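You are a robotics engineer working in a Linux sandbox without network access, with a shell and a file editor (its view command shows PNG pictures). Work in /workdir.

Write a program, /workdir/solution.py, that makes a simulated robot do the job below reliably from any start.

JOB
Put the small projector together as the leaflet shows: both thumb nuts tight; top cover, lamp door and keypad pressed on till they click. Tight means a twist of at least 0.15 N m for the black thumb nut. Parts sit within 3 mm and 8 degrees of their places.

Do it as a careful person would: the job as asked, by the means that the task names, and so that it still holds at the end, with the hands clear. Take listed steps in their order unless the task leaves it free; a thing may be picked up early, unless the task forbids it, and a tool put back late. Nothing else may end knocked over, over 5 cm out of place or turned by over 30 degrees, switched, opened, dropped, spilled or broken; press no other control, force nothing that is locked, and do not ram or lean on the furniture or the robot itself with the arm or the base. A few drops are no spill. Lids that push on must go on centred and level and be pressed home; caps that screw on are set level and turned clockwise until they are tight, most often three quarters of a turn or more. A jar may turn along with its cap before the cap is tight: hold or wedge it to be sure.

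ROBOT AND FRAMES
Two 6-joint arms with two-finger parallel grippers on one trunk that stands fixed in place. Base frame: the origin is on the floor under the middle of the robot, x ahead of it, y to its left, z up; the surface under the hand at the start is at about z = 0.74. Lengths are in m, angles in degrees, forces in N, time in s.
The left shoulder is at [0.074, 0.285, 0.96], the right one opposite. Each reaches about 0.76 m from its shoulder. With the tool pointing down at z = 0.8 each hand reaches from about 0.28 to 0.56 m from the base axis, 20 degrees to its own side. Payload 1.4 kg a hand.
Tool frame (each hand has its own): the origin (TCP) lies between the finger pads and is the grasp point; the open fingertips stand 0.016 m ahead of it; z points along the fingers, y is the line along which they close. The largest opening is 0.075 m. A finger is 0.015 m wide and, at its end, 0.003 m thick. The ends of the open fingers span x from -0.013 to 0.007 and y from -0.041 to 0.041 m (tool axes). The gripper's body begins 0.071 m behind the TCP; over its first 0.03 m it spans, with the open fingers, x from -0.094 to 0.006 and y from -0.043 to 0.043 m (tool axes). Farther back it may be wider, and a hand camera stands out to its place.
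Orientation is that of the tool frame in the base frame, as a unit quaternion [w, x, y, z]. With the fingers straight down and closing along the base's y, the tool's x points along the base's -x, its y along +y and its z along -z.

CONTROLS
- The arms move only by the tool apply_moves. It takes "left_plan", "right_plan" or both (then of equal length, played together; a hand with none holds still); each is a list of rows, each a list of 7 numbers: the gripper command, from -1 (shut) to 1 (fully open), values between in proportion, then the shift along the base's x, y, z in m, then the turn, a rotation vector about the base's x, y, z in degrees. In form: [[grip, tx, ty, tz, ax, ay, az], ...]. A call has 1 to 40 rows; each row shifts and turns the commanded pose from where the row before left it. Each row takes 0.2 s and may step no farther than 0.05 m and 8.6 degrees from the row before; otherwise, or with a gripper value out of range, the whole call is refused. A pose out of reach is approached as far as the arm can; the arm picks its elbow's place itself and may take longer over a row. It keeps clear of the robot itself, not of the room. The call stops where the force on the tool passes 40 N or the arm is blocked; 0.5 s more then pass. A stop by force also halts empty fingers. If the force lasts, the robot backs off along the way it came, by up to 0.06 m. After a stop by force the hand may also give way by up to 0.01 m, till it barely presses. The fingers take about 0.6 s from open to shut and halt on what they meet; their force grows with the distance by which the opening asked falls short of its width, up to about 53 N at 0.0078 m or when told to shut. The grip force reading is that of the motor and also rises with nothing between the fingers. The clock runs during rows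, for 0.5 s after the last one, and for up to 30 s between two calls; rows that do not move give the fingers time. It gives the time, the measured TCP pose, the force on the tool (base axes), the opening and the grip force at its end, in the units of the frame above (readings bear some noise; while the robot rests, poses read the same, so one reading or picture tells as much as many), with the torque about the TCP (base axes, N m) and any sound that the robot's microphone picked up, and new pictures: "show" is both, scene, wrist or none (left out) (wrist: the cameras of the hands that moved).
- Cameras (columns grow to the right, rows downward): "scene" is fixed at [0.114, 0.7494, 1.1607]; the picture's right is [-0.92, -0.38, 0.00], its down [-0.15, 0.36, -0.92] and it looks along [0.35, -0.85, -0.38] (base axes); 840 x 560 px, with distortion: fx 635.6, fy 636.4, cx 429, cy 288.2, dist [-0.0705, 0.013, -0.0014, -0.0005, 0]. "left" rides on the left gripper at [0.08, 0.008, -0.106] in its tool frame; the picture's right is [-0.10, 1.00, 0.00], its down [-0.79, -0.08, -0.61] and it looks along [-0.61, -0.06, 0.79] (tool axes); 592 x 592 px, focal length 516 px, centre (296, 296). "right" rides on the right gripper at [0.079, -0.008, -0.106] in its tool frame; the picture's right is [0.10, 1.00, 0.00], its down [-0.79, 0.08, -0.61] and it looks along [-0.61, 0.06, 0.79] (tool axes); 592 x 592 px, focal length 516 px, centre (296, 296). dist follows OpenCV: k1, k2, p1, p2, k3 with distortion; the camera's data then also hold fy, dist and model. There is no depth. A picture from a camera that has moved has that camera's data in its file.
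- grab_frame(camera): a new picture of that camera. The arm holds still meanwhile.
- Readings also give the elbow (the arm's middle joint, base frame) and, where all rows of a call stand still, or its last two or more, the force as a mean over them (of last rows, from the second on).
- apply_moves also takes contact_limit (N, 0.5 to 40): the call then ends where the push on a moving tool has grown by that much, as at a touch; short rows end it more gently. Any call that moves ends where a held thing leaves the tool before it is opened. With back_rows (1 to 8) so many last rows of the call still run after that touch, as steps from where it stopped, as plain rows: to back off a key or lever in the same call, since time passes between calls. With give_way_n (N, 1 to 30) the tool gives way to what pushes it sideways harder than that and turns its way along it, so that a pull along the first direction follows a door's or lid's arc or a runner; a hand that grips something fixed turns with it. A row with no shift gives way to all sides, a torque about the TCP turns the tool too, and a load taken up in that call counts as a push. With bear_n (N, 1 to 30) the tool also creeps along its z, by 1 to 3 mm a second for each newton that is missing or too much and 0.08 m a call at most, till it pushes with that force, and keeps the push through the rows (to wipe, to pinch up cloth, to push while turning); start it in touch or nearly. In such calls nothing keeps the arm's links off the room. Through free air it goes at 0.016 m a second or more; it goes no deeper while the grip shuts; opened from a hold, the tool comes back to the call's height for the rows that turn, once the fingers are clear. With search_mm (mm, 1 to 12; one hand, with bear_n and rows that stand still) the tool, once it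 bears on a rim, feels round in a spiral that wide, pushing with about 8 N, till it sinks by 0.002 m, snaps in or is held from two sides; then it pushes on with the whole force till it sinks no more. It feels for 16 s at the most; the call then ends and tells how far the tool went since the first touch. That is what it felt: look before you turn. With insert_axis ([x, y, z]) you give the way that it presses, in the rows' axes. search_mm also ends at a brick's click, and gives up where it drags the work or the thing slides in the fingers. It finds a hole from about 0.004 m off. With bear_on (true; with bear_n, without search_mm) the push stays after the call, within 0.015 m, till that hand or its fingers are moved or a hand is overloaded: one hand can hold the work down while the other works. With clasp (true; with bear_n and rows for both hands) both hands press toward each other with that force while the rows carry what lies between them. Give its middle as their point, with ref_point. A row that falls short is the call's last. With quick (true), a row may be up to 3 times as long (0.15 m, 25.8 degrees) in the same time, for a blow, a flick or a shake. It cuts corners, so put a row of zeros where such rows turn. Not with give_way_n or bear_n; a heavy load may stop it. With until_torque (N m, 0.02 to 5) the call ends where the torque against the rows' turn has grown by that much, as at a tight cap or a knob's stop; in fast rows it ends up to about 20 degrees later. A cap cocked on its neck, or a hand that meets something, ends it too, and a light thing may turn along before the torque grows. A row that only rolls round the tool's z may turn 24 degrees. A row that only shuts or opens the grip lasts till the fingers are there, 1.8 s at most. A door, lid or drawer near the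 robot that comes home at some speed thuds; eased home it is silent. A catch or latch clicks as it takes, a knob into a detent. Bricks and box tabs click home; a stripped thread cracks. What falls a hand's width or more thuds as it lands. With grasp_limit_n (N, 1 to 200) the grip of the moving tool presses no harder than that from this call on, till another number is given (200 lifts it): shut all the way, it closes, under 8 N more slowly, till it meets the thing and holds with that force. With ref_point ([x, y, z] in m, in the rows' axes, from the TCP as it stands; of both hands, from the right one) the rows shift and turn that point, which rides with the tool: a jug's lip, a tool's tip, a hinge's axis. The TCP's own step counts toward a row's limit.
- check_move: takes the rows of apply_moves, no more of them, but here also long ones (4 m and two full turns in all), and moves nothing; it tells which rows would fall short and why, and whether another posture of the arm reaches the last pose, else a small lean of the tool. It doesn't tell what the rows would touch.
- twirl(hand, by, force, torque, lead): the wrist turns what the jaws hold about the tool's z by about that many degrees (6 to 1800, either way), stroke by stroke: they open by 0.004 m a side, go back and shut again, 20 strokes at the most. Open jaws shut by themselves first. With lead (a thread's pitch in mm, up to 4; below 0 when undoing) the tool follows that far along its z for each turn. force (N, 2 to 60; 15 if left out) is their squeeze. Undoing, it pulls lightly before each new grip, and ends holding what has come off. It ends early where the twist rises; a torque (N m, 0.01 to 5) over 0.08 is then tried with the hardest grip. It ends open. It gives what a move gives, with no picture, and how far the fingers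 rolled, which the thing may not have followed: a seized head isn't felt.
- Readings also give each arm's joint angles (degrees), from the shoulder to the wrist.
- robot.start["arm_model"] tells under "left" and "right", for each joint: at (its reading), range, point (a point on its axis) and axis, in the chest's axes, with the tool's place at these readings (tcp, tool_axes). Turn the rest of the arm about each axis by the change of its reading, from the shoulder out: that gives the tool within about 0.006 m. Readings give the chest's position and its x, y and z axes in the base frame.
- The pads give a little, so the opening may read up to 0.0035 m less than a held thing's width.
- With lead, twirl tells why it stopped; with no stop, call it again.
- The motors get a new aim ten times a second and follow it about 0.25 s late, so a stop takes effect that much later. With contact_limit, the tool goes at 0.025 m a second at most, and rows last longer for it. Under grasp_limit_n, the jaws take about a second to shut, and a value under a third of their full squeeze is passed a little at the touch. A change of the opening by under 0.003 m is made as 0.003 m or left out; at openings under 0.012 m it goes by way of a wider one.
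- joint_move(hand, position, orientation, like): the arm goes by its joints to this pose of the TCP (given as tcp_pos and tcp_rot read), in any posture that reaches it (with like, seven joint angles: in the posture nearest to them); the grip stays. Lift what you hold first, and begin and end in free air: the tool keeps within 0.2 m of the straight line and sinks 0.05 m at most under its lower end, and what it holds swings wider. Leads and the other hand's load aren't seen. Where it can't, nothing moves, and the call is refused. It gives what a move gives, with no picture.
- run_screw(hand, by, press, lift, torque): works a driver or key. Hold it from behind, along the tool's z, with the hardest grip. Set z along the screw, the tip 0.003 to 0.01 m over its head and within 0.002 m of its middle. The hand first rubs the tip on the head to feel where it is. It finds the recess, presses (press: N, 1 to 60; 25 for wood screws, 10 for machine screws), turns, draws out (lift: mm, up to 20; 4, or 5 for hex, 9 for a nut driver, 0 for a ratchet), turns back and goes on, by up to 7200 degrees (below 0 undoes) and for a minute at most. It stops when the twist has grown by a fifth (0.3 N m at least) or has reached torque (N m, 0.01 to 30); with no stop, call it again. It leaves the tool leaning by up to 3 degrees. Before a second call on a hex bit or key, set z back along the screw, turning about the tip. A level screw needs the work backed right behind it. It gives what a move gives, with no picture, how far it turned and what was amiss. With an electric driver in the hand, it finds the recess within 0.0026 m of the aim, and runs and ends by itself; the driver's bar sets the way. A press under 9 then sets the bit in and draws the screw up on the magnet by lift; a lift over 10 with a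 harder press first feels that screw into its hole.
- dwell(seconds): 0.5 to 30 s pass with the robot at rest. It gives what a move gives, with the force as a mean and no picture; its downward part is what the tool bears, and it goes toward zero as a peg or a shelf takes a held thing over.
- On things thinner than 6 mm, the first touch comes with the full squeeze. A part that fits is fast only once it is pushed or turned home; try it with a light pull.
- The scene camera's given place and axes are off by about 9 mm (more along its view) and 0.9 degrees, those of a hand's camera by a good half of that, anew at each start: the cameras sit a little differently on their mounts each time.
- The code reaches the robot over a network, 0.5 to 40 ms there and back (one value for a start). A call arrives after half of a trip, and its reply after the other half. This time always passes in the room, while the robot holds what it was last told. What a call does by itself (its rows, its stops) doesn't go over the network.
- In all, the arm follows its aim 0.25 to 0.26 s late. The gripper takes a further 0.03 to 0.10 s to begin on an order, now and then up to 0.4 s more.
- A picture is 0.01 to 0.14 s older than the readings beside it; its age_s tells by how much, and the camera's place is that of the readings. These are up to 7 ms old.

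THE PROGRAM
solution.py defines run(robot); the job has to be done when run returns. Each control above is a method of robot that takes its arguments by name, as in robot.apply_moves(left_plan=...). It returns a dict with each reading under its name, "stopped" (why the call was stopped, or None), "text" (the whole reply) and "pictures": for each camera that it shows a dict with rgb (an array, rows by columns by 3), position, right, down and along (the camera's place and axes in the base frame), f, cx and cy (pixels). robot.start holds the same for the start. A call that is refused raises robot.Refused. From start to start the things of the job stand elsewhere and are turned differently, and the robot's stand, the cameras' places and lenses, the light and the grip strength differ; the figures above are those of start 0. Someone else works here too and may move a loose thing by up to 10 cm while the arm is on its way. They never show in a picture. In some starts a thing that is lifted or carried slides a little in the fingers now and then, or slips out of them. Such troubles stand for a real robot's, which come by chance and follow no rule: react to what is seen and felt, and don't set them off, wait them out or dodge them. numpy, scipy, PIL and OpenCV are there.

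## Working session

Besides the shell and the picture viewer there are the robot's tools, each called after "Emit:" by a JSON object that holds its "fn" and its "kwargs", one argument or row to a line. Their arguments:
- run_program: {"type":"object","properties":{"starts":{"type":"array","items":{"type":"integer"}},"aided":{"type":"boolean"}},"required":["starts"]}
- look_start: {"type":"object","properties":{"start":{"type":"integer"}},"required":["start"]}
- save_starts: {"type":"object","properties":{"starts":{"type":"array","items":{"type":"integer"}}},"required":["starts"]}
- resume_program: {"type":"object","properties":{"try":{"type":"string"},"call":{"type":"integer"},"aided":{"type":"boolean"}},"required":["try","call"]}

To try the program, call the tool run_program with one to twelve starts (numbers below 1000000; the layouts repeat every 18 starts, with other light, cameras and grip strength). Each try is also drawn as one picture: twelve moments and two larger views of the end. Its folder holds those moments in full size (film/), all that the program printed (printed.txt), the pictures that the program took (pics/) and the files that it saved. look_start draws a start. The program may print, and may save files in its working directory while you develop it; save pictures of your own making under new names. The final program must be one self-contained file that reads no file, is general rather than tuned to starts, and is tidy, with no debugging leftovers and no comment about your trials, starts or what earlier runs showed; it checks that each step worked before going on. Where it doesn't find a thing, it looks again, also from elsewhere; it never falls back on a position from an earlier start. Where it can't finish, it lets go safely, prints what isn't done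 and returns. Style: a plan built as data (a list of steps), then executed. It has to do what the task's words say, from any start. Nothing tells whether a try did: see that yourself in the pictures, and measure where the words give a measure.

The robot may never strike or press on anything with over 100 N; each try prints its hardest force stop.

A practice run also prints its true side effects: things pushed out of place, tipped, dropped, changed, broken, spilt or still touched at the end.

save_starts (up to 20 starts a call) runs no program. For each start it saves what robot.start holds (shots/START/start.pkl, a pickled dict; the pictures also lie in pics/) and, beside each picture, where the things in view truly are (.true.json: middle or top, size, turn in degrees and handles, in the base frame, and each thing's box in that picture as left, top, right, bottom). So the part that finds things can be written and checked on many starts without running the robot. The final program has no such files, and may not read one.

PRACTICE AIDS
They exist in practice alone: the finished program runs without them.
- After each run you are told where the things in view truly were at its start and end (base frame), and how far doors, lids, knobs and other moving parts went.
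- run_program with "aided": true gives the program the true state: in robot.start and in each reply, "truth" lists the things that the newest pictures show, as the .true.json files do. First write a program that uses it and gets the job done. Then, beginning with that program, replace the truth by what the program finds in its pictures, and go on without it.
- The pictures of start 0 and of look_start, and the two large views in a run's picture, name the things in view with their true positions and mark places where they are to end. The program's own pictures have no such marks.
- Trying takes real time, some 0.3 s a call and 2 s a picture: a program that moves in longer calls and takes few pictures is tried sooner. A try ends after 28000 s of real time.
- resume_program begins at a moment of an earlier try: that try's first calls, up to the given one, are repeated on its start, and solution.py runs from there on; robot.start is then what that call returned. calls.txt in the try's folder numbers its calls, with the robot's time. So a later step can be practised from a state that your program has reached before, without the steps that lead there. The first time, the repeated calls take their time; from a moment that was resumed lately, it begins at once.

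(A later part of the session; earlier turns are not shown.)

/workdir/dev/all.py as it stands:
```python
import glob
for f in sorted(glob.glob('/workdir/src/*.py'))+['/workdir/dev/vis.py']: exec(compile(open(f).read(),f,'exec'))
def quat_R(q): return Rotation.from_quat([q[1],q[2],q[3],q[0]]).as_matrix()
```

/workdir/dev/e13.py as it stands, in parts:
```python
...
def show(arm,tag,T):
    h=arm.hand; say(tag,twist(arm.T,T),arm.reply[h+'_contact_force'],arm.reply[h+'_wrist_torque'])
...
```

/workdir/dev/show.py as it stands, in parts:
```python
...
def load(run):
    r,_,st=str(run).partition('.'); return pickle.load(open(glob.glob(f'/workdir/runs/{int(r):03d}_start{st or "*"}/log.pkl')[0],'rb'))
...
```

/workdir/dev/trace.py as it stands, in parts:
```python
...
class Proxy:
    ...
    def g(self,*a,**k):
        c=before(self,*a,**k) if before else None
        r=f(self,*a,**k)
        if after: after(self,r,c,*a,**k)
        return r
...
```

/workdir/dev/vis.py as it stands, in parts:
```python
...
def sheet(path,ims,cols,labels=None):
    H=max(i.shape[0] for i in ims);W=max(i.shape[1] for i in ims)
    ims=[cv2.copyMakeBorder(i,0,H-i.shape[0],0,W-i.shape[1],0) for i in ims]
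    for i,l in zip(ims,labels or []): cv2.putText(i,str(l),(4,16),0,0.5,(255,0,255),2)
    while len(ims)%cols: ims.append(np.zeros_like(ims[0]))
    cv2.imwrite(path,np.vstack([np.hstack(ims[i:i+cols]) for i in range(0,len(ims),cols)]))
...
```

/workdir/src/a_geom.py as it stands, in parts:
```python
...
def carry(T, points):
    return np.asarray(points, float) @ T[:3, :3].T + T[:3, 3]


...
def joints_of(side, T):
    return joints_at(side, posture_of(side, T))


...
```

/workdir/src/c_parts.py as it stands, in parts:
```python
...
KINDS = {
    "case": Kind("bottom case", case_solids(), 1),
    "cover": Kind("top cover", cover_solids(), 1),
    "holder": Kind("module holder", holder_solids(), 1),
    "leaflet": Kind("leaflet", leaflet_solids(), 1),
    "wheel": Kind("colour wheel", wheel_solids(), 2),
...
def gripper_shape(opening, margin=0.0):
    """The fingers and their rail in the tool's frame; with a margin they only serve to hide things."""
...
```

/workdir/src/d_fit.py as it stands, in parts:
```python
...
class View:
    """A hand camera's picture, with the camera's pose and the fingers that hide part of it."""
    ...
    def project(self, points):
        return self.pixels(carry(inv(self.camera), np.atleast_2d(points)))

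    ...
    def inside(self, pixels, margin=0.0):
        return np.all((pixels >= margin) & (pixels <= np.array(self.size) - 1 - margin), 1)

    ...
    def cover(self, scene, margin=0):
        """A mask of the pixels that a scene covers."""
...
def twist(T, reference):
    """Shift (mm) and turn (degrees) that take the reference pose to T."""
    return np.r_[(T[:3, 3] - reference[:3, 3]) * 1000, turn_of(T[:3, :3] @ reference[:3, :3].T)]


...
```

Emit:
{"fn": "run_program", "kwargs": {
  "starts": [1,3,4,6]
}}

```text
start 1: the program ran to its end; ended at 303 s after 211 calls; force stops 17, the hardest at 40 N; side effects: mini base is still touched; picture: runs/023_start1/film.png
truly, at the start (base frame, m): projector bottom case middle [0.685, 0.088, 0.764], turned -107.0 degrees; optical unit middle [0.619, -0.088, 0.761], turned -85.0 degrees; colour wheel cassette middle [0.474, -0.106, 0.771], turned 3.0 degrees; lamp cartridge middle [0.64, -0.369, 0.764], turned 122.0 degrees; exhaust fan middle [0.727, -0.098, 0.765], turned 117.0 degrees; lamp blower middle [0.543, -0.357, 0.748], turned 70.0 degrees; ballast card middle [0.582, -0.25, 0.758], turned 68.0 degrees; mains board middle [0.668, -0.231, 0.752], turned -6.0 degrees; small loudspeaker middle [0.534, 0.1, 0.755], turned 141.0 degrees; pleated filter middle [0.47, -0.022, 0.769], turned 3.0 degrees; video board middle [0.533, 0.298, 0.748], turned -96.0 degrees; board spacer middle [0.505, 0.141, 0.752], turned 110.0 degrees; board spacer middle [0.502, -0.287, 0.752], turned -167.0 degrees; black thumb nut middle [0.467, 0.078, 0.749], turned -27.0 degrees; black thumb nut middle [0.439, 0.145, 0.749], turned -86.0 degrees; projector top cover middle [0.792, 0.364, 0.761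], turned 159.0 degrees
truly, at the end (base frame, m): projector bottom case middle [0.681, -0.393, 0.847], turned -173.0 degrees; optical unit middle [0.618, -0.096, 0.761], turned -98.0 degrees; colour wheel cassette middle [0.473, -0.106, 0.771], turned 3.0 degrees; lamp cartridge middle [0.506, -0.528, 0.764], turned 75.0 degrees; exhaust fan middle [0.741, -0.159, 0.747], turned 146.0 degrees; lamp blower middle [0.577, -0.173, 0.748], turned -60.0 degrees; ballast card middle [0.436, 0.043, 0.758], turned 150.0 degrees; mains board middle [0.668, -0.234, 0.752], turned -10.0 degrees; small loudspeaker middle [0.534, 0.1, 0.755], turned 141.0 degrees; pleated filter middle [0.47, -0.022, 0.769], turned 3.0 degrees; video board middle [0.533, 0.298, 0.748], turned -96.0 degrees; board spacer middle [0.505, 0.141, 0.752], turned 110.0 degrees; board spacer middle [0.412, -0.17, 0.752], turned 148.0 degrees; black thumb nut middle [0.467, 0.078, 0.749], turned -27.0 degrees; black thumb nut middle [0.439, 0.145, 0.749], turned -86.0 degrees; projector top cover middle [0.792, 0.364, 0.761], turned 159.0 degrees
Could not set the bottom case where the hands can work in it: stopped in row 3 (right hand): the force on the tool passed its limit at 40 N (the readings are from after the stop); the commanded pose is now the measured one. Neither this nor the 22 steps after it are done.
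Could not take the hands clear: there is no room for the bottom case.
 0:13v 1:hhhhhTTTTTTTTTTTTTTT 99:hThBThBThgBTTTTTTTTTTTTTTTT | step 99 real 356 cpu 49

start 3: the program ran to its end; ended at 546 s after 386 calls; force stops 0; side effects: none; picture: runs/023_start3/film.png
truly, at the start (base frame, m): projector bottom case middle [0.575, -0.094, 0.764], turned -89.0 degrees; optical unit middle [0.674, -0.269, 0.761], turned 61.0 degrees; colour wheel cassette middle [0.411, -0.353, 0.771], turned 2.0 degrees; lamp cartridge middle [0.521, -0.295, 0.764], turned 138.0 degrees; exhaust fan middle [0.564, -0.382, 0.765], turned -15.0 degrees; lamp blower middle [0.609, -0.511, 0.748], turned 108.0 degrees; ballast card middle [0.388, -0.518, 0.758], turned 4.0 degrees; mains board middle [0.726, -0.388, 0.752], turned 30.0 degrees; small loudspeaker middle [0.382, -0.193, 0.755], turned -139.0 degrees; pleated filter middle [0.408, -0.269, 0.769], turned 2.0 degrees; video board middle [0.505, 0.127, 0.748], turned 105.0 degrees; board spacer middle [0.37, -0.148, 0.752], turned 113.0 degrees; board spacer middle [0.436, -0.097, 0.752], turned 178.0 degrees; black thumb nut middle [0.694, -0.154, 0.749], turned 49.0 degrees; black thumb nut middle [0.373, -0.008, 0.749], turned -68.0 degrees; projector top cover middle [0.7, 0.224, 0.761], turned -4.0 degrees
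truly, at the end (base frame, m): projector bottom case middle [0.51, -0.176, 0.764], turned 121.0 degrees; optical unit middle [0.532, -0.122, 0.769], turned 120.0 degrees; colour wheel cassette middle [0.538, -0.169, 0.771], turned 31.0 degrees; lamp cartridge middle [0.562, -0.198, 0.772], turned -59.0 degrees; exhaust fan middle [0.58, -0.237, 0.773], turned -149.0 degrees; lamp blower middle [0.519, -0.247, 0.756], turned 121.0 degrees; ballast card middle [0.486, -0.26, 0.766], turned -59.0 degrees; mains board middle [0.726, -0.388, 0.752], turned 30.0 degrees; small loudspeaker middle [0.382, -0.193, 0.755], turned -139.0 degrees; pleated filter middle [0.408, -0.269, 0.769], turned 2.0 degrees; video board middle [0.505, 0.127, 0.748], turned 105.0 degrees; board spacer middle [0.37, -0.148, 0.752], turned 113.0 degrees; board spacer middle [0.532, -0.453, 0.752], turned -49.0 degrees; black thumb nut middle [0.694, -0.154, 0.749], turned 49.0 degrees; black thumb nut middle [0.373, -0.008, 0.749], turned -68.0 degrees; projector top cover middle [0.7, 0.224, 0.761], turned -4.0 degrees
Could not fit the mains board: no grip reaches the mains board. Neither this nor the 15 steps after it are done.
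 0:15v 1:hhh 3:h 6:hBTh 8:TTTTTTTTTTTTTTTTTTT | step 99 real 583 cpu 63

start 4: the program ran to its end; ended at 1743 s after 1151 calls; force stops 0; side effects: none; picture: runs/023_start4/film.png
truly, at the start (base frame, m): projector bottom case middle [0.561, -0.085, 0.764], turned 90.0 degrees; optical unit middle [0.416, -0.179, 0.761], turned -124.0 degrees; colour wheel cassette middle [0.425, -0.355, 0.771], turned 0.0 degrees; lamp cartridge middle [0.585, -0.321, 0.764], turned -121.0 degrees; exhaust fan middle [0.541, -0.485, 0.765], turned 80.0 degrees; lamp blower middle [0.68, -0.294, 0.748], turned 91.0 degrees; ballast card middle [0.487, -0.517, 0.758], turned 102.0 degrees; mains board middle [0.746, -0.39, 0.752], turned 10.0 degrees; small loudspeaker middle [0.363, -0.307, 0.755], turned 93.0 degrees; pleated filter middle [0.425, -0.271, 0.769], turned 0.0 degrees; video board middle [0.51, 0.119, 0.748], turned 73.0 degrees; board spacer middle [0.715, -0.141, 0.752], turned -147.0 degrees; board spacer middle [0.424, -0.082, 0.752], turned -9.0 degrees; black thumb nut middle [0.534, 0.225, 0.749], turned -50.0 degrees; black thumb nut middle [0.377, 0.13, 0.749], turned 120.0 degrees; projector top cover middle [0.652, 0.228, 0.761], turned -93.0 degrees
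truly, at the end (base frame, m): projector bottom case middle [0.485, -0.082, 0.764], turned 105.0 degrees; projector top cover middle [0.485, -0.082, 0.786], turned 105.0 degrees; lamp door middle [0.53, -0.118, 0.81], turned 106.0 degrees; keypad middle [0.444, -0.062, 0.807], turned 104.0 degrees; slotted module holder middle [0.424, -0.355, 0.748], turned -90.0 degrees
The projector is put together.
 0:12v 1:hhh 6:h 7:sx 8:h 12:hsx 14:h 18:h 21:T 22:hs | step 99 real 2214 cpu 120

start 6: the program ran to its end; ended at 329 s after 220 calls; force stops 0; side effects: none; picture: runs/023_start6/film.png
truly, at the start (base frame, m): projector bottom case middle [0.411, 0.021, 0.764], turned -90.0 degrees; optical unit middle [0.613, -0.217, 0.761], turned -47.0 degrees; colour wheel cassette middle [0.361, -0.297, 0.771], turned -6.0 degrees; lamp cartridge middle [0.552, -0.07, 0.764], turned -3.0 degrees; exhaust fan middle [0.327, -0.431, 0.747], turned 153.0 degrees; lamp blower middle [0.444, -0.48, 0.748], turned -40.0 degrees; ballast card middle [0.471, -0.321, 0.758], turned 39.0 degrees; mains board middle [0.581, -0.364, 0.752], turned -46.0 degrees; small loudspeaker middle [0.508, -0.125, 0.755], turned 22.0 degrees; pleated filter middle [0.37, -0.214, 0.769], turned -6.0 degrees; video board middle [0.584, 0.053, 0.748], turned 41.0 degrees; board spacer middle [0.39, -0.163, 0.752], turned 84.0 degrees; board spacer middle [0.525, -0.182, 0.752], turned -168.0 degrees; black thumb nut middle [0.305, -0.149, 0.749], turned 44.0 degrees; black thumb nut middle [0.332, 0.383, 0.749], turned 39.0 degrees; projector top cover middle [0.558, 0.25, 0.761], turned -90.0 degrees
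truly, at the end (base frame, m): projector bottom case middle [0.412, -0.001, 0.764], turned 74.0 degrees; optical unit middle [0.466, 0.021, 0.769], turned 74.0 degrees; colour wheel cassette middle [0.437, -0.016, 0.771], turned 165.0 degrees; lamp cartridge middle [0.552, -0.07, 0.764], turned -3.0 degrees; exhaust fan middle [0.327, -0.431, 0.747], turned 153.0 degrees; lamp blower middle [0.444, -0.48, 0.748], turned -40.0 degrees; ballast card middle [0.471, -0.321, 0.758], turned 39.0 degrees; mains board middle [0.581, -0.364, 0.752], turned -46.0 degrees; small loudspeaker middle [0.508, -0.125, 0.755], turned 22.0 degrees; pleated filter middle [0.37, -0.214, 0.769], turned -6.0 degrees; video board middle [0.584, 0.053, 0.748], turned 41.0 degrees; board spacer middle [0.39, -0.163, 0.752], turned 84.0 degrees; board spacer middle [0.525, -0.182, 0.752], turned -168.0 degrees; black thumb nut middle [0.305, -0.149, 0.749], turned 44.0 degrees; black thumb nut middle [0.332, 0.383, 0.749], turned 39.0 degrees; projector top cover middle [0.558, 0.25, 0.761], turned -90.0 degrees
Could not fit the exhaust fan: no grip reaches the exhaust fan. Neither this nor the 19 steps after it are done.
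 0:16v 1:h 3:hBTh 4:TTTTTTTTTTTTTTTTTTT | step 99 real 361 cpu 66
```

```bash
cd /workdir; cat > dev/tr.sh <<'P'
#!/bin/sh
# tr.sh run start from to [width]: trace lines between two times
awk -v a=$3 -v b=$4 '$1+0>=a && $1+0<=b' /workdir/runs/$(printf %03d $1)_start$2/trace.txt | sed 's/the commanded pose is now the measured one//; s/(the readings are from after the stop)//' | cut -c1-${5:-170}
P
chmod +x dev/tr.sh; dev/tr.sh 23 1 0 215 | grep -v -E 'scan#|settled|descended' | head -70
```

```text
   0.0 STEP 0 find all the parts call 0
  95.7   CHART [] {'case': (673, 95, 740, -106, 0), 'cover': (778, 373, 740, 160, 0), 'holder': (462, -101, 740, 3, 1), 'leaflet': (832, 48, 740, -6, 0), 'wheel': (464, -
  95.7 STEP 1 set the bottom case where the hands can work in it call 54
  95.7   PICK lamp right at [ 633.6 -365.7] tilt 32 w 8
 101.7     see#13 mains 0.74/644 d3.6,0.3 | lamp 0.92/487 d1.8,0.5 | fan 1.00/137 s9 d1.5,0.4
 108.6     closed 7.5 27.9
 109.3     see#14 lamp 0.90/411 d1.0,0.5 | case 0.86/33 d2.1,0.1 | cover 0.67/54 d0.5,0.1 | mains 0.75/882 d1.1,0.1 | fan 0.93/274 d0.4,0.1 | blower 0.76/43 d1.0,0.2
 109.3   SET lamp [ 496. -528.] -105
 114.2     see#15 lamp 0.69/413 d0.1,0.1
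 122.1     see#16 lamp 0.84/492 d2.9,0.2
 122.1   PICK ballast right at [ 572.3 -246. ] tilt 18 w 56
 126.5     see#17 mains 0.89/646 d1.7,0.1 | ballast 0.94/520 d1.6,0.2 | blower 0.96/113 d0.8,0.4
 136.0     closed 55.4 27.5
 136.7     see#18 ballast 0.82/483 d1.4,0.6 | mains 0.96/291 d2.4,0.2 | blower 0.81/96 d1.3,0.1 | spacer 1 0.98/58 d0.3,0.4
 136.7   SET ballast [424.  48.] -30
 142.1     see#19 ballast 0.77/484 d0.1,0.4 | case 0.80/143 d2.5,0.1 | cover 0.78/65 d0.7,0.2 | holder 0.81/55 d0.8,0.1 | video 0.93/618 d1.1,0.2 | door 0.97/218 d0.2,0.2
 150.4     see#20 cover 0.92/79 d3.2,0.2 | holder 0.82/81 d0.6,0.1 | video 0.93/639 d0.4,0.0 | door 0.92/499 d0.1,0.1 | ballast 0.79/552 d1.3,0.1 | filter 0.78/267 d0.2,0
 150.4   PICK blower right at [ 534.1 -353.9] tilt -10 w 46
 161.1     see#21 lamp 1.00/74 d2.6,0.2 | blower 0.81/546 d1.5,0.2 | spacer 1 0.94/101 d0.9,0.5
 170.5     closed 45.2 27.7
 171.3     see#22 blower 0.85/452 d0.7,0.2 | spacer 1 0.91/117 d2.0,0.2
 171.3   SET blower [ 568. -168.] -60
 183.6     see#23 blower 0.80/452 d0.0,0.2 | holder 0.48/402 s9 d3.4,0.4 | optics 0.20/193 d2.0,0.3 REJ | mains 0.50/30 s16 d3.3,0.2
 191.7     see#24 holder 0.41/304 d1.3,0.1 | optics 0.58/91 s17 d2.2,0.2 | mains 0.97/56 s18 d1.3,0.1 | blower 0.84/527 d0.9,0.1
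 191.7   PICK spacer 1 right at [ 493.  -284.1] tilt 0 w 12
 198.3     see#25 holder 0.83/77 d0.8,0.1 | spacer 1 1.00/132 d1.4,0.2
 205.6     closed 10.9 26.0
 206.3     see#26 spacer 1 0.77/62 d0.9,0.4 | holder 0.85/93 d1.2,0.1 | mains 0.76/338 d0.4,0.1
 206.3   SET spacer 1 [ 400. -168.] -165
 211.5     see#27 spacer 1 0.69/62 d0.2,0.1 | holder 0.79/547 s15 d4.0,0.4 | wheel 0.73/53 d0.3,0.3
```

View /workdir/runs/023_start1/film.png

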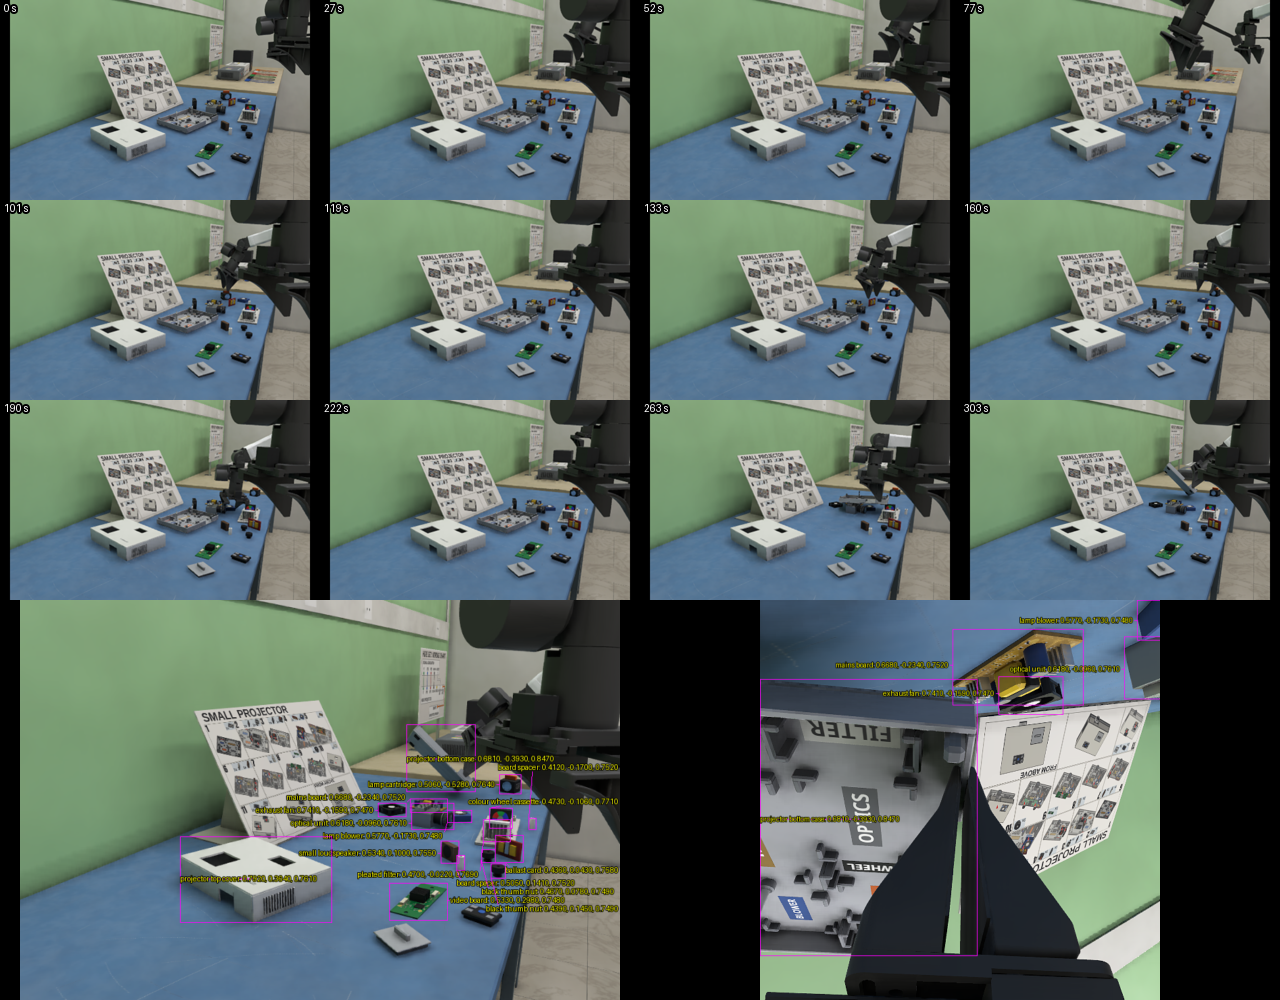

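```bash
cd /workdir && dev/tr.sh 23 1 216 275 200 | head -36; python - <<'P'
import pickle,numpy as np
np.set_printoptions(precision=1,suppress=True,linewidth=200)
exec(open('dev/all.py').read())
for m in pickle.load(open('runs/023_start1/moves.pkl','rb')):
    if 240<m['t']<268: print('%.1f'%m['t'],m['aim'][:3,3]*1000,m['read'][:3,3]*1000,twist(m['read'],m['aim'])[3:],joints_of(m['side'],m['read']),m['F'],(m['why'] or '')[:40])
P
```

```text
 216.6     descended [-0.9 -0.2 -1.7 -0.2  0.2 -0.1]
 219.5     see#28 holder 0.77/466 d1.1,0.1 | spacer 1 0.99/132 d0.9,0.2
 223.2     scan#29 right holder:2.4 mains:1.9 blower:2.3 lamp:2.3 | missing 0
 225.9     scan#30 right holder:2.4 mains:1.9 blower:2.3 lamp:2.3 | missing 0
 225.9   PICK case right at [673.8  93.7] tilt 44 w 3
 233.9     see#31 case 0.85/818 d2.8,0.4 | cover 0.87/122 d1.1,0.1 | video 0.84/217 d0.8,0.2 | door 0.78/78 d0.3,0.1 | keypad 0.72/136 d0.8,0.0 | speaker 0.92/317 d1.1,0.4 | spacer 2 0.92/74 d0.3,1.7
 237.6     settled [-0.4 -0.1 -2.3  0.   0.2  0.4] 4s
 239.7     descended [ 0.7  0.2  1.1  0.2 -0.1  0.2]
 240.6     closed 2.6 56.6
 241.5     see#32 case 0.74/414 d0.9,0.5 | cover 0.77/60 d3.3,0.2 | video 0.76/105 d1.8,0.1 | door 0.90/288 d0.3,0.1 | keypad 0.68/210 d0.2,0.0 | speaker 0.98/321 s10 d0.9,0.2 | spacer 2 0.86/64 d0.3,
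 241.5   SET case [ 520. -340.] 105
 246.2       ! apply_moves {} {'stopped': 'stopped in row 19 (right hand): the force on the tool passed its limit at 40 N ; '}
 246.2   TROUBLE stopped in row 19 (right hand): the force on the tool passed its limit at 40 N ; 
 246.2   RECOVER None
 247.3       ! apply_moves {} {'stopped': 'stopped in row 3 (right hand): the force on the tool passed its limit at 40 N ; ', 'right hand out of reach, approached as far as the arm can': "row 2 (row 2
 247.3   TROUBLE stopped in row 3 (right hand): the force on the tool passed its limit at 40 N ; 
 247.3   RECOVER None
 248.3       ! apply_moves {} {'stopped': 'stopped in row 3 (right hand): the force on the tool passed its limit at 40 N ; ', 'right hand out of reach, approached as far as the arm can': "row 2 (row 2
 248.3   TROUBLE stopped in row 3 (right hand): the force on the tool passed its limit at 40 N ; 
 248.3   RECOVER None
 249.3       ! apply_moves {} {'stopped': 'stopped in row 3 (right hand): the force on the tool passed its limit at 40 N ; ', 'right hand out of reach, approached as far as the arm can': "row 2 (row 2
 249.3   TROUBLE stopped in row 3 (right hand): the force on the tool passed its limit at 40 N ; 
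 249.3   RECOVER None
 250.3       ! apply_moves {} {'stopped': 'stopped in row 3 (right hand): the force on the tool passed its limit at 40 N ; ', 'right hand out of reach, approached as far as the arm can': "row 2 (row 2
 250.3   TROUBLE stopped in row 3 (right hand): the force on the tool passed its limit at 40 N ; 
 250.3   RECOVER None
 251.3       ! apply_moves {} {'stopped': 'stopped in row 3 (right hand): the force on the tool passed its limit at 40 N ; ', 'right hand out of reach, approached as far as the arm can': "row 3 (row 3
 251.3   TROUBLE stopped in row 3 (right hand): the force on the tool passed its limit at 40 N ; 
 251.3   RECOVER None
 252.3       ! apply_moves {} {'stopped': 'stopped in row 3 (right hand): the force on the tool passed its limit at 40 N ; ', 'right hand out of reach, approached as far as the arm can': "row 3 (row 3
 252.3   TROUBLE stopped in row 3 (right hand): the force on the tool passed its limit at 40 N ; 
 252.3   RECOVER None
 253.6       ! apply_moves {} {'stopped': 'stopped in row 3 (right hand): the force on the tool passed its limit at 40 N ; ', 'right hand out of reach, approached as far as the arm can': "row 3 (row 3
 253.6   TROUBLE stopped in row 3 (right hand): the force on the tool passed its limit at 40 N ; 
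 253.6   RECOVER None
 255.1       ! apply_moves {} {'stopped': 'stopped in row 4 (right hand): the force on the tool passed its limit at 40 N ; ', 'right hand out of reach, approached as far as the arm can': "row 4 (row 4
240.6 [588.09  50.22 781.69] [589.6  50.3 785.4] [-0.07 -0.54 -0.13] [ 28.58  67.7   53.71  17.22  62.1  -37.26] [-2.8, -0.7, -0.3] 
241.5 [588.26  49.69 814.94] [582.7  46.5 795.3] [-0.95  1.79 -0.3 ] [ 28.58  66.26  53.1   21.48  62.17 -37.01] [7.4, 3.3, -4.0] 
246.2 [548.5 -75.3 899.2] [548.5 -75.3 899.2] [0. 0. 0.] [23.63 60.32 32.2  68.02 91.35 18.52] [-5.4, -2.3, -2.5] stopped in row 19 (right hand): the forc
247.3 [550.2 -70.  888.5] [550.2 -70.  888.5] [0. 0. 0.] [23.86 62.12 31.17 67.46 90.71 18.74] [10.0, 4.7, -1.6] stopped in row 3 (right hand): the force
248.3 [547.7 -69.6 877.1] [547.7 -69.6 877.1] [0. 0. 0.] [23.92 63.51 30.92 67.71 90.42 18.64] [2.9, 1.2, -2.3] stopped in row 3 (right hand): the force
249.3 [545.3 -69.8 863.8] [545.3 -69.8 863.8] [0. 0. 0.] [23.81 64.71 31.48 67.31 89.71 18.41] [-1.5, -1.1, -3.5] stopped in row 3 (right hand): the force
250.3 [543.3 -67.8 852.9] [543.3 -67.8 852.9] [0. 0. 0.] [23.96 65.58 32.22 66.52 89.27 18.27] [6.7, 2.0, -1.2] stopped in row 3 (right hand): the force
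251.3 [544.5 -66.4 844. ] [544.5 -66.4 844. ] [0. 0. 0.] [23.88 66.64 32.18 65.65 88.67 18.04] [0.4, 1.1, -2.2] stopped in row 3 (right hand): the force
252.3 [538.5 -67.7 837.3] [538.5 -67.7 837.3] [0. 0. 0.] [23.92 67.62 31.66 67.04 88.33 17.88] [1.4, 0.7, -0.3] stopped in row 3 (right hand): the force
253.6 [538.8 -67.1 833.8] [538.8 -67.1 833.8] [0. 0. 0.] [23.89 68.69 30.35 67.57 88.08 17.77] [-0.6, -0.7, -2.2] stopped in row 3 (right hand): the force
255.1 [533.  -69.  829.2] [533.  -69.  829.2] [0. 0. 0.] [23.84 68.21 32.3  67.44 87.69 17.74] [-6.8, -3.2, -3.2] stopped in row 4 (right hand): the force
256.2 [535.2 -66.7 832.6] [535.2 -66.7 832.6] [0. 0. 0.] [23.85 67.8  32.42 66.85 87.28 17.7 ] [-0.5, -0.3, 0.3] stopped in row 4 (right hand): the force
257.3 [535.4 -65.9 834.3] [535.4 -65.9 834.3] [0. 0. 0.] [23.88 68.11 31.42 67.49 87.18 17.74] [1.6, 1.4, 0.8] stopped in row 3 (right hand): the force
258.6 [532.7 -68.7 828.9] [532.7 -68.7 828.9] [0. 0. 0.] [23.71 68.57 31.69 67.85 87.12 17.67] [-2.6, -0.9, -3.5] stopped in row 3 (right hand): the force
260.0 [534.6 -66.2 829.6] [534.6 -66.2 829.6] [0. 0. 0.] [23.79 68.74 31.24 67.52 86.87 17.78] [-0.4, -0.7, -2.5] stopped in row 4 (right hand): the force
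261.1 [537.1 -63.2 836. ] [537.1 -63.2 836. ] [0. 0. 0.] [23.85 67.79 31.78 66.69 86.49 17.81] [-1.7, -1.1, 0.8] stopped in row 4 (right hand): the force
262.3 [532.7 -66.5 831.2] [532.7 -66.5 831.2] [0. 0. 0.] [23.69 68.43 31.53 67.86 86.36 17.73] [-6.1, -2.0, 0.3] stopped in row 3 (right hand): the force
263.4 [537.8 -63.1 837.8] [537.8 -63.1 837.8] [0. 0. 0.] [23.72 67.22 32.54 66.11 86.11 17.73] [1.0, -0.7, 2.0] stopped in row 3 (right hand): the force
265.4 [561.6 -95.6 948.2] [561.6 -95.6 948.2] [0. 0. 0.] [20.14 56.59 29.06 69.87 87.97 17.65] [-2.4, -1.3, -3.0] stopped in row 8 (right hand): the force
266.2 [561.6  -95.6  948.22] [559.6 -95.7 948. ] [-0.01  0.22  0.02] [20.18 55.82 30.54 69.37 87.92 17.7 ] [1.0, 0.5, -2.5] 
```

```bash
cd /workdir && grep -B5 -A2 BLOCK runs/023_start3/trace.txt runs/023_start6/trace.txt -h | cut -c1-150; sed -n '/STEP 14/,$p' runs/023_start4/trace.txt | grep -v -E 'see#|settled|descended|closed|stroke 2' | sed 's/the commanded pose is now the measured one//' | cut -c1-170
```

```text
 421.8     descended [-0.4  0.4  0.4  0.2  0.1  0. ]
 422.9     closed 45.3 29.5
 423.6     see#54 blower 0.64/390 d1.0,0.5 | mains 0.90/79 d1.4,0.1
 423.6   SET blower [ 472. -552.] 165
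 427.2     see#55 blower 0.65/388 d0.2,0.1 | mains 0.80/278 d1.9,0.2 | ballast 0.96/113 d1.2,0.2 | spacer 2 1.00/43 d0.2,0.0
 427.2   BLOCK 160
 427.2   TROUBLE something is in the way of the blower
 427.2   RECOVER None
--
 219.2     descended [-0.   0.5 -0.6  0.2  0.  -0.1]
 220.6     closed 55.8 30.0
 221.3     see#28 optics 0.50/692 d0.5,0.7 | video 0.95/139 d1.0,0.1
 221.3   SET optics [328. 216.] 0
 228.6     see#29 optics 0.36/702 s12 d1.3,2.0 | cover 0.99/52 d3.5,0.3 | keypad 0.95/366 d0.4,0.1 | nut 2 1.00/94 d0.7,0.2
 228.6   BLOCK 141
 228.6   TROUBLE something is in the way of the optical unit
 228.6   RECOVER None
 836.2 STEP 14 put on the first thumb nut call 558
 836.2   PICK nut 1 left at [526.9 228.7] tilt -0 w 22
 852.5   SET nut 1 [400.  72.] 180
 865.7   PICK nut 1 right at [399.9  71.4] tilt 0 w 22
 888.9   INSERT nut 1 right tilt 0
 905.4     touches [-0.8  5.1 -1.1  0.2 -0.2  0.1]
 906.8     rim 812.1
 919.8     felt True [ 0.7 -0.7  4.1  0.  -0.2  0.1] [-0.1, 0.1, 3.5] z 808.9
 923.2     stroke 99 False [-1.7 -0.3 -2.6 -0.4  0.8 -0. ] 4.5 0.09 20.9
 926.6     seated [-0.8  0.  -2.  -0.  -0.7  0.1]
 926.6 STEP 15 tighten the first thumb nut call 619
1074.6     snug False 0.16 0.07
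1091.8     snug False 0.11 0.07
1108.2     snug False 0.12 0.07
1125.2     snug False 0.19 0.07
1140.0     snug True 0.35 0.07
1143.0 STEP 16 put on the second thumb nut call 732
1143.0   PICK nut 2 right at [369.7 133.1] tilt 0 w 22
1154.7   INSERT nut 2 right tilt 0
1168.8     touches [ 0.9  3.5 -2.3 -0.3  0.2  0.4]
1170.2     rim 814.1
1183.5     felt True [ 0.  -1.2  2.8 -0.2 -0.1  0.1] [0.5, 0.7, 2.5] z 811.6
1185.5     stroke 39 False [-1.3 -1.3 -3.8 -0.4  0.8 -0. ] 5.3 0.12 22.0
1189.1     seated [-0.5 -0.3 -1.2  0.  -0.7 -0.2]
1189.1 STEP 17 tighten the second thumb nut call 767
1227.7       ! apply_moves {'until_torque': 0.12, 'grasp_limit_n': 30, 'quick': True} {'stopped': 'stopped in row 4 (right hand): the torque grew by the amount asked; '}
1227.7     stroke 5 True [-1.9  0.3 -2.6 -0.3  0.5 -0. ] 1.3 -0.06 21.5
1239.9     snug False 0.05 0.11
1249.9       ! apply_moves {'until_torque': 0.12, 'grasp_limit_n': 30, 'quick': True} {'stopped': 'stopped in row 4 (right hand): the torque grew by the amount asked; '}
1249.9     stroke 11 True [-0.  -0.7 -1.9  0.   0.8 -0. ] 1.5 -0.09 22.0
1261.9     snug False 0.07 0.11
1283.2       ! apply_moves {'until_torque': 0.12, 'grasp_limit_n': 30, 'quick': True} {'stopped': 'stopped in row 6 (right hand): the torque grew by the amount asked; '}
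1283.2     stroke 42 True [-0.5 -0.1 -2.6 -0.   0.7 -0. ] 2.1 -0.04 20.6
1295.4     snug False 0.1 0.095
1327.6       ! apply_moves {'until_torque': 0.12, 'grasp_limit_n': 30, 'quick': True} {'stopped': 'stopped in row 2 (right hand): the torque grew by the amount asked; '}
1327.6     stroke 0 True [-0.2 -0.1 -1.2 -0.2  0.5 -0. ] 1.2 0.0 20.9
1339.9     snug False 0.11 0.095
1358.7       ! apply_moves {'until_torque': 0.12, 'grasp_limit_n': 30, 'quick': True} {'stopped': 'stopped in row 2 (right hand): the torque grew by the amount asked; '}
1358.7     stroke 0 True [-2.   0.3 -1.3 -0.2  0.2  0. ] 0.2 0.0 22.0
1370.8     snug False -0.01 0.09
1400.5       ! apply_moves {'until_torque': 0.12, 'grasp_limit_n': 30, 'quick': True} {'stopped': 'stopped in row 2 (right hand): the torque grew by the amount asked; '}
1400.5     stroke 0 True [-1.  -0.5  0.8  0.3  0.1 -0. ] 0.4 0.02 21.5
1412.9     snug False 0.07 0.08
1426.8     snug True 0.36 0.08
1429.6 STEP 18 put on the top cover call 950
1438.6     scan#148 left door:2.7 cover:2.9 | missing 0
1441.5     scan#149 left cover:2.9 | missing 0
1441.5   PICK cover left at [645.  232.1] tilt 44 w 53
1451.9   SET cover [568. 432.] -165
1469.1   PICK cover left at [569.6 431.4] tilt 18 w 27
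1483.9   INSERT cover left tilt 18
1502.0     felt True [-0.2  0.9  0.6  0.2  0.1  0. ] [-2.3, 1.5, 1.2] z 816.2
1506.5     seated [ 0.2 -0.5  1.3 -0.1 -0.   0. ]
1506.5 STEP 19 press the top cover home call 1006
1527.2       ! apply_moves {} {'heard': 'snap'}
1528.9     pushed True [-0.2 -1.1  1.8  0.1  0.3  0.2]
1530.8 STEP 20 put in the keypad call 1021
1530.8   PICK keypad left at [418.7 156.3] tilt -10 w 49
1549.2   INSERT keypad left tilt -9
1566.7     touches [ 0.  -5.2  0.1 -0.3  0.1 -0.3]
1568.5     rim 828.3
1582.0     felt True [-0.6  0.2 -1.1 -0.1  0.4 -0.2] [-6.8, 7.2, 3.3] z 823.4
1585.9     seated [ 0.3 -0.1  0.8 -0.2  0.3 -0.3]
1585.9 STEP 21 press the keypad home call 1057
1588.1       ! apply_moves {} {'left hand out of reach, approached as far as the arm can': 'row 6 (row 6: joint 4 at its end (1 is at the shoulder); short by 0.012 m and 
1588.1   TROUBLE row 6 (row 6: joint 4 at its end (1 is at the shoulder); short by 0.012 m and 3.0 degrees)
1588.1   RECOVER None
1612.9       ! apply_moves {} {'heard': 'snap'}
1615.5     pushed True [-3.2 -1.6 -1.2 -0.6  0.2 -0.3]
1617.4 STEP 22 put on the lamp door call 1075
1617.4   PICK door left at [400.3 328.7] tilt -0 w 7
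1641.2   SET door [424.  96.] 165
1657.1   PICK door right at [424.5  94.5] tilt -10 w 7
1682.7   INSERT door right tilt -10
1703.0     touches [ 2.7  1.6 -1.2  0.2 -0.   0.1]
1704.8     rim 836.4
1717.6     stirred [-0.1  0.8  3.1] -> [-0.9 -0.9 -2.1  0.5 -0.   0.5] 3.8
1717.6     felt True [-0.9 -0.9 -1.1  0.5 -0.   0.5] [-4.4, -0.8, 3.8] z 831.9
1721.0     seated [ 0.2 -0.1  1.6 -0.2 -0.2  0.5]
1721.0 STEP 23 press the lamp door home call 1136
1730.5       ! apply_moves {} {'heard': 'snap'}
1734.4     pushed True [-0.3 -1.4  2.1 -0.1 -0.   0.1]
1736.3 STEP 99 take the hands clear call 1149
```

```bash
cd /workdir && dev/tr.sh 23 4 926 1143 | grep -E 'stroke|snug' | cut -c1-100; echo; dev/tr.sh 23 4 1189 1430 | grep -E '  stroke|snug'| cut -c1-100; python dev/show.py 23.3:55 23.3:55 23.6:29 -z=0.9 -c=3 -box='(0,0,592,592)' 2>/dev/null || python dev/show.py 23.3 55 23.6:29 23.6:28 -z=0.9 -c=3 -box='(0,0,592,592)'
```

```text
 945.1     stroke 214 False [ 0.6 -1.3 -1.9 -0.2  0.3  0. ] 5.5 0.06 21.7
 957.5     stroke 214 False [ 0.5  0.1 -1.2  0.1  0.1 -0. ] 5.2 0.08 22.0
 970.0     stroke 215 False [ 0.5 -1.5 -2.1 -0.4  0.2  0. ] 6.6 0.07 20.9
 981.6     stroke 215 False [ 0.7 -0.5 -2.  -0.1  0.3  0. ] 5.4 0.05 20.6
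 996.3     stroke 215 False [-0.1 -3.  -1.5 -1.3  0.5  0. ] 7.4 0.05 21.5
1010.1     stroke 215 False [ 0.6 -4.1 -4.8 -1.3  0.2  0. ] 5.5 0.08 22.0
1021.8     stroke 215 False [ 0.6 -2.7 -3.1 -1.4  0.2  0. ] 8.6 0.08 21.7
1033.5     stroke 215 False [-0.3 -1.5 -4.2 -0.8  0.1  0. ] 4.3 0.06 20.6
1045.5     stroke 215 False [ 0.4 -3.2 -4.2 -1.3 -0.1  0. ] 5.3 0.06 20.9
1057.2     stroke 214 False [ 0.7 -2.2 -5.4 -1.  -0.1  0. ] 5.9 0.16 21.7
1069.2     stroke 213 False [ 0.5 -2.6 -7.4 -1.1 -0.3  0. ] 4.9 0.29 22.0
1074.6     snug False 0.16 0.07
1086.3     stroke 213 False [-0.5 -1.1 -7.5 -1.1  0.3  0. ] 4.6 0.34 22.0
1091.8     snug False 0.11 0.07
1102.9     stroke 213 False [ 0.  -3.4 -6.9 -1.6  0.3  0. ] 4.8 0.31 22.0
1108.2     snug False 0.12 0.07
1119.9     stroke 213 False [-0.2 -2.1 -8.1 -1.6  0.4  0. ] 2.9 0.33 22.0
1125.2     snug False 0.19 0.07
1137.0     stroke 213 False [ 0.3 -3.4 -8.  -1.6  0.4  0. ] 3.5 0.44 22.0
1140.0     snug True 0.35 0.07

1207.8     stroke 215 False [ 0.4 -0.5 -2.  -1.2  0.4  0. ] 6.7 0.13 21.2
1219.0     stroke 215 False [ 0.7 -1.2 -4.2 -1.1  0.1  0. ] 9.6 0.11 20.6
1227.7     stroke 5 True [-1.9  0.3 -2.6 -0.3  0.5 -0. ] 1.3 -0.06 21.5
1239.9     snug False 0.05 0.11
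1249.9     stroke 11 True [-0.  -0.7 -1.9  0.   0.8 -0. ] 1.5 -0.09 22.0
1261.9     snug False 0.07 0.11
1274.2     stroke 215 False [-0.3 -0.3 -4.4 -0.  -0.   0. ] 5.9 0.08 21.5
1283.2     stroke 42 True [-0.5 -0.1 -2.6 -0.   0.7 -0. ] 2.1 -0.04 20.6
1295.4     snug False 0.1 0.095
1306.1     stroke 214 False [ 0.4 -0.3 -1.  -0.5 -0.6  0. ] 7.1 0.11 22.0
1319.4     stroke 215 False [ 1.3 -1.5 -3.9 -0.4 -0.3  0. ] 5.3 0.06 21.7
1327.6     stroke 0 True [-0.2 -0.1 -1.2 -0.2  0.5 -0. ] 1.2 0.0 20.9
1339.9     snug False 0.11 0.095
1350.8     stroke 215 False [-0.3 -1.7 -2.4 -0.7 -0.4  0. ] 6.5 0.09 21.5
1358.7     stroke 0 True [-2.   0.3 -1.3 -0.2  0.2  0. ] 0.2 0.0 22.0
1370.8     snug False -0.01 0.09
1380.9     stroke 215 False [ 0.8 -1.5 -1.6 -0.6 -0.6  0. ] 5.9 0.05 20.6
1392.7     stroke 215 False [ 1.1 -0.8 -1.1 -0.4 -0.5  0. ] 6.7 0.07 20.6
1400.5     stroke 0 True [-1.  -0.5  0.8  0.3  0.1 -0. ] 0.4 0.02 21.5
1412.9     snug False 0.07 0.08
1423.8     stroke 213 False [-0.3 -2.7 -3.1 -0.8 -0.7  0. ] 5.5 0.26 20.6
1426.8     snug True 0.36 0.08
```

View /workdir/v/s.jpg

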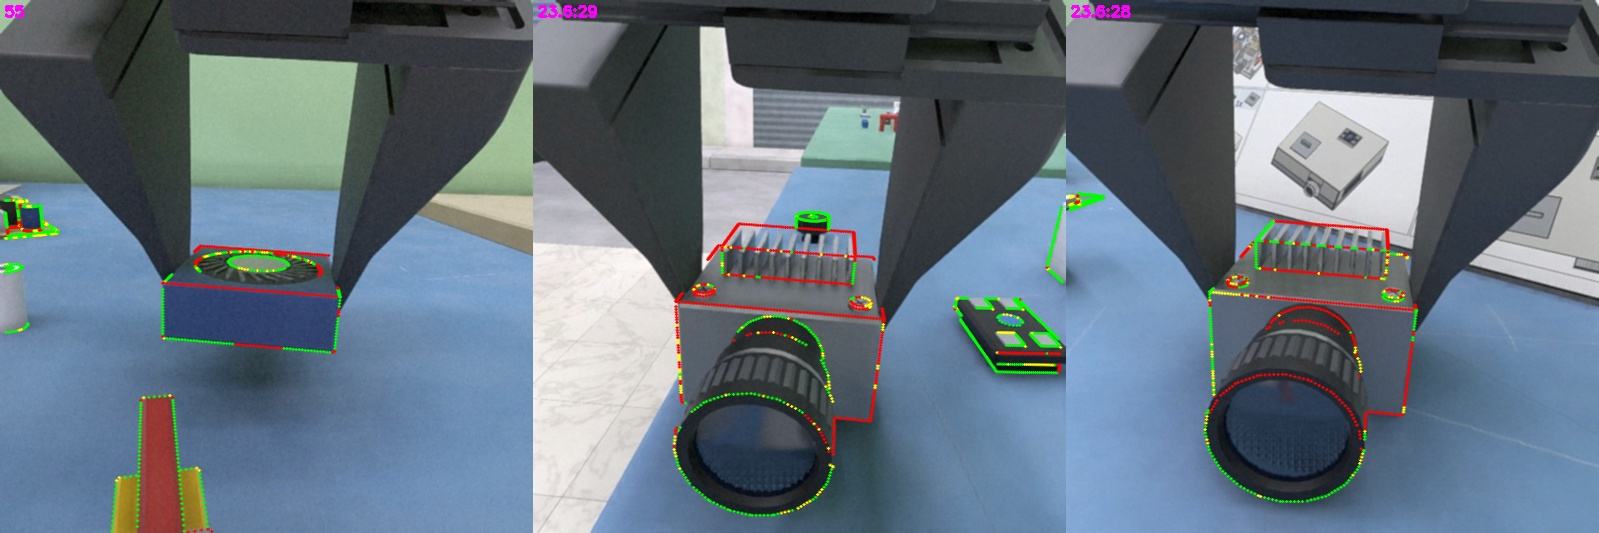

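```bash
cd /workdir && cat > dev/crop.py <<'P'
# crop.py name run [run..] : the largest crops of a thing in the logs
import sys; A=sys.argv[1:]; sys.argv=['x']
exec(open('/workdir/dev/show.py').read().split("if __name__")[0])
ims=[];lab=[];n=A[0]
for run in A[1:]:
    run,_,k=run.partition('/'); L=load(run); c=[]
    for i,l in enumerate(L):
        if n in l['things']:
            v=View(dict(rgb=np.zeros((592,592,3)),f=l['f'],cx=296,cy=296),l['cam'],[(gripper_shape(l['opening'],.8),l['tool'])]); K=KINDS[n.split()[0]]
            p=v.project(carry(l['things'][n],K.shape.corners)); m=v.cover([(K.shape,l['things'][n])])
            if v.inside(p).all() and l['parts']<3: c.append(((m&~v.hidden).sum()*((m&~v.hidden).sum()/m.sum())**2,i,p))
    for a,i,p in sorted(c,key=lambda c:-c[0])[:int(k or 3)]:
        r=np.ptp(p,axis=0).max()*.6; g=np.mgrid[-1:1:380j,-1:1:380j].transpose(2,1,0)[::-1,::-1]*r+(p.min(0)+p.max(0))/2
        ims.append((cv2.remap(cv2.imdecode(L[i]['jpg'],1),*g.astype(np.float32).transpose(2,0,1),cv2.INTER_CUBIC)/255.)**.6*255); lab.append(f'{run}:{i}')
sheet('/workdir/v/s.jpg',[i.astype(np.uint8) for i in ims],4,lab)
P
python dev/crop.py fan 23.6/2 23.4/2 23.3/2 21.2/2; python - <<'P'
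import json
for t in json.load(open('/workdir/shots/6/pics/000_scene.true.json'))['things']+json.load(open('/workdir/shots/6/pics/000_right.true.json'))['things']:
    if 'fan' in t['name']: print(t)
P
grep CHART runs/023_start6/trace.txt | grep -o "'fan': ([^)]*)"
```

```text
{'name': 'exhaust fan', 'centre': [0.327, -0.431, 0.747], 'size': [0.05, 0.015, 0.05], 'yaw': 153.0, 'tilt': 90, 'foot_top_z': [0.74, 0.755], 'box': [343, 409, 408, 457]}
{'name': 'exhaust fan', 'centre': [0.327, -0.431, 0.747], 'size': [0.05, 0.015, 0.05], 'yaw': 153.0, 'tilt': 90, 'foot_top_z': [0.74, 0.755]}
'fan': (340, -444, 750, 63, 90)
```

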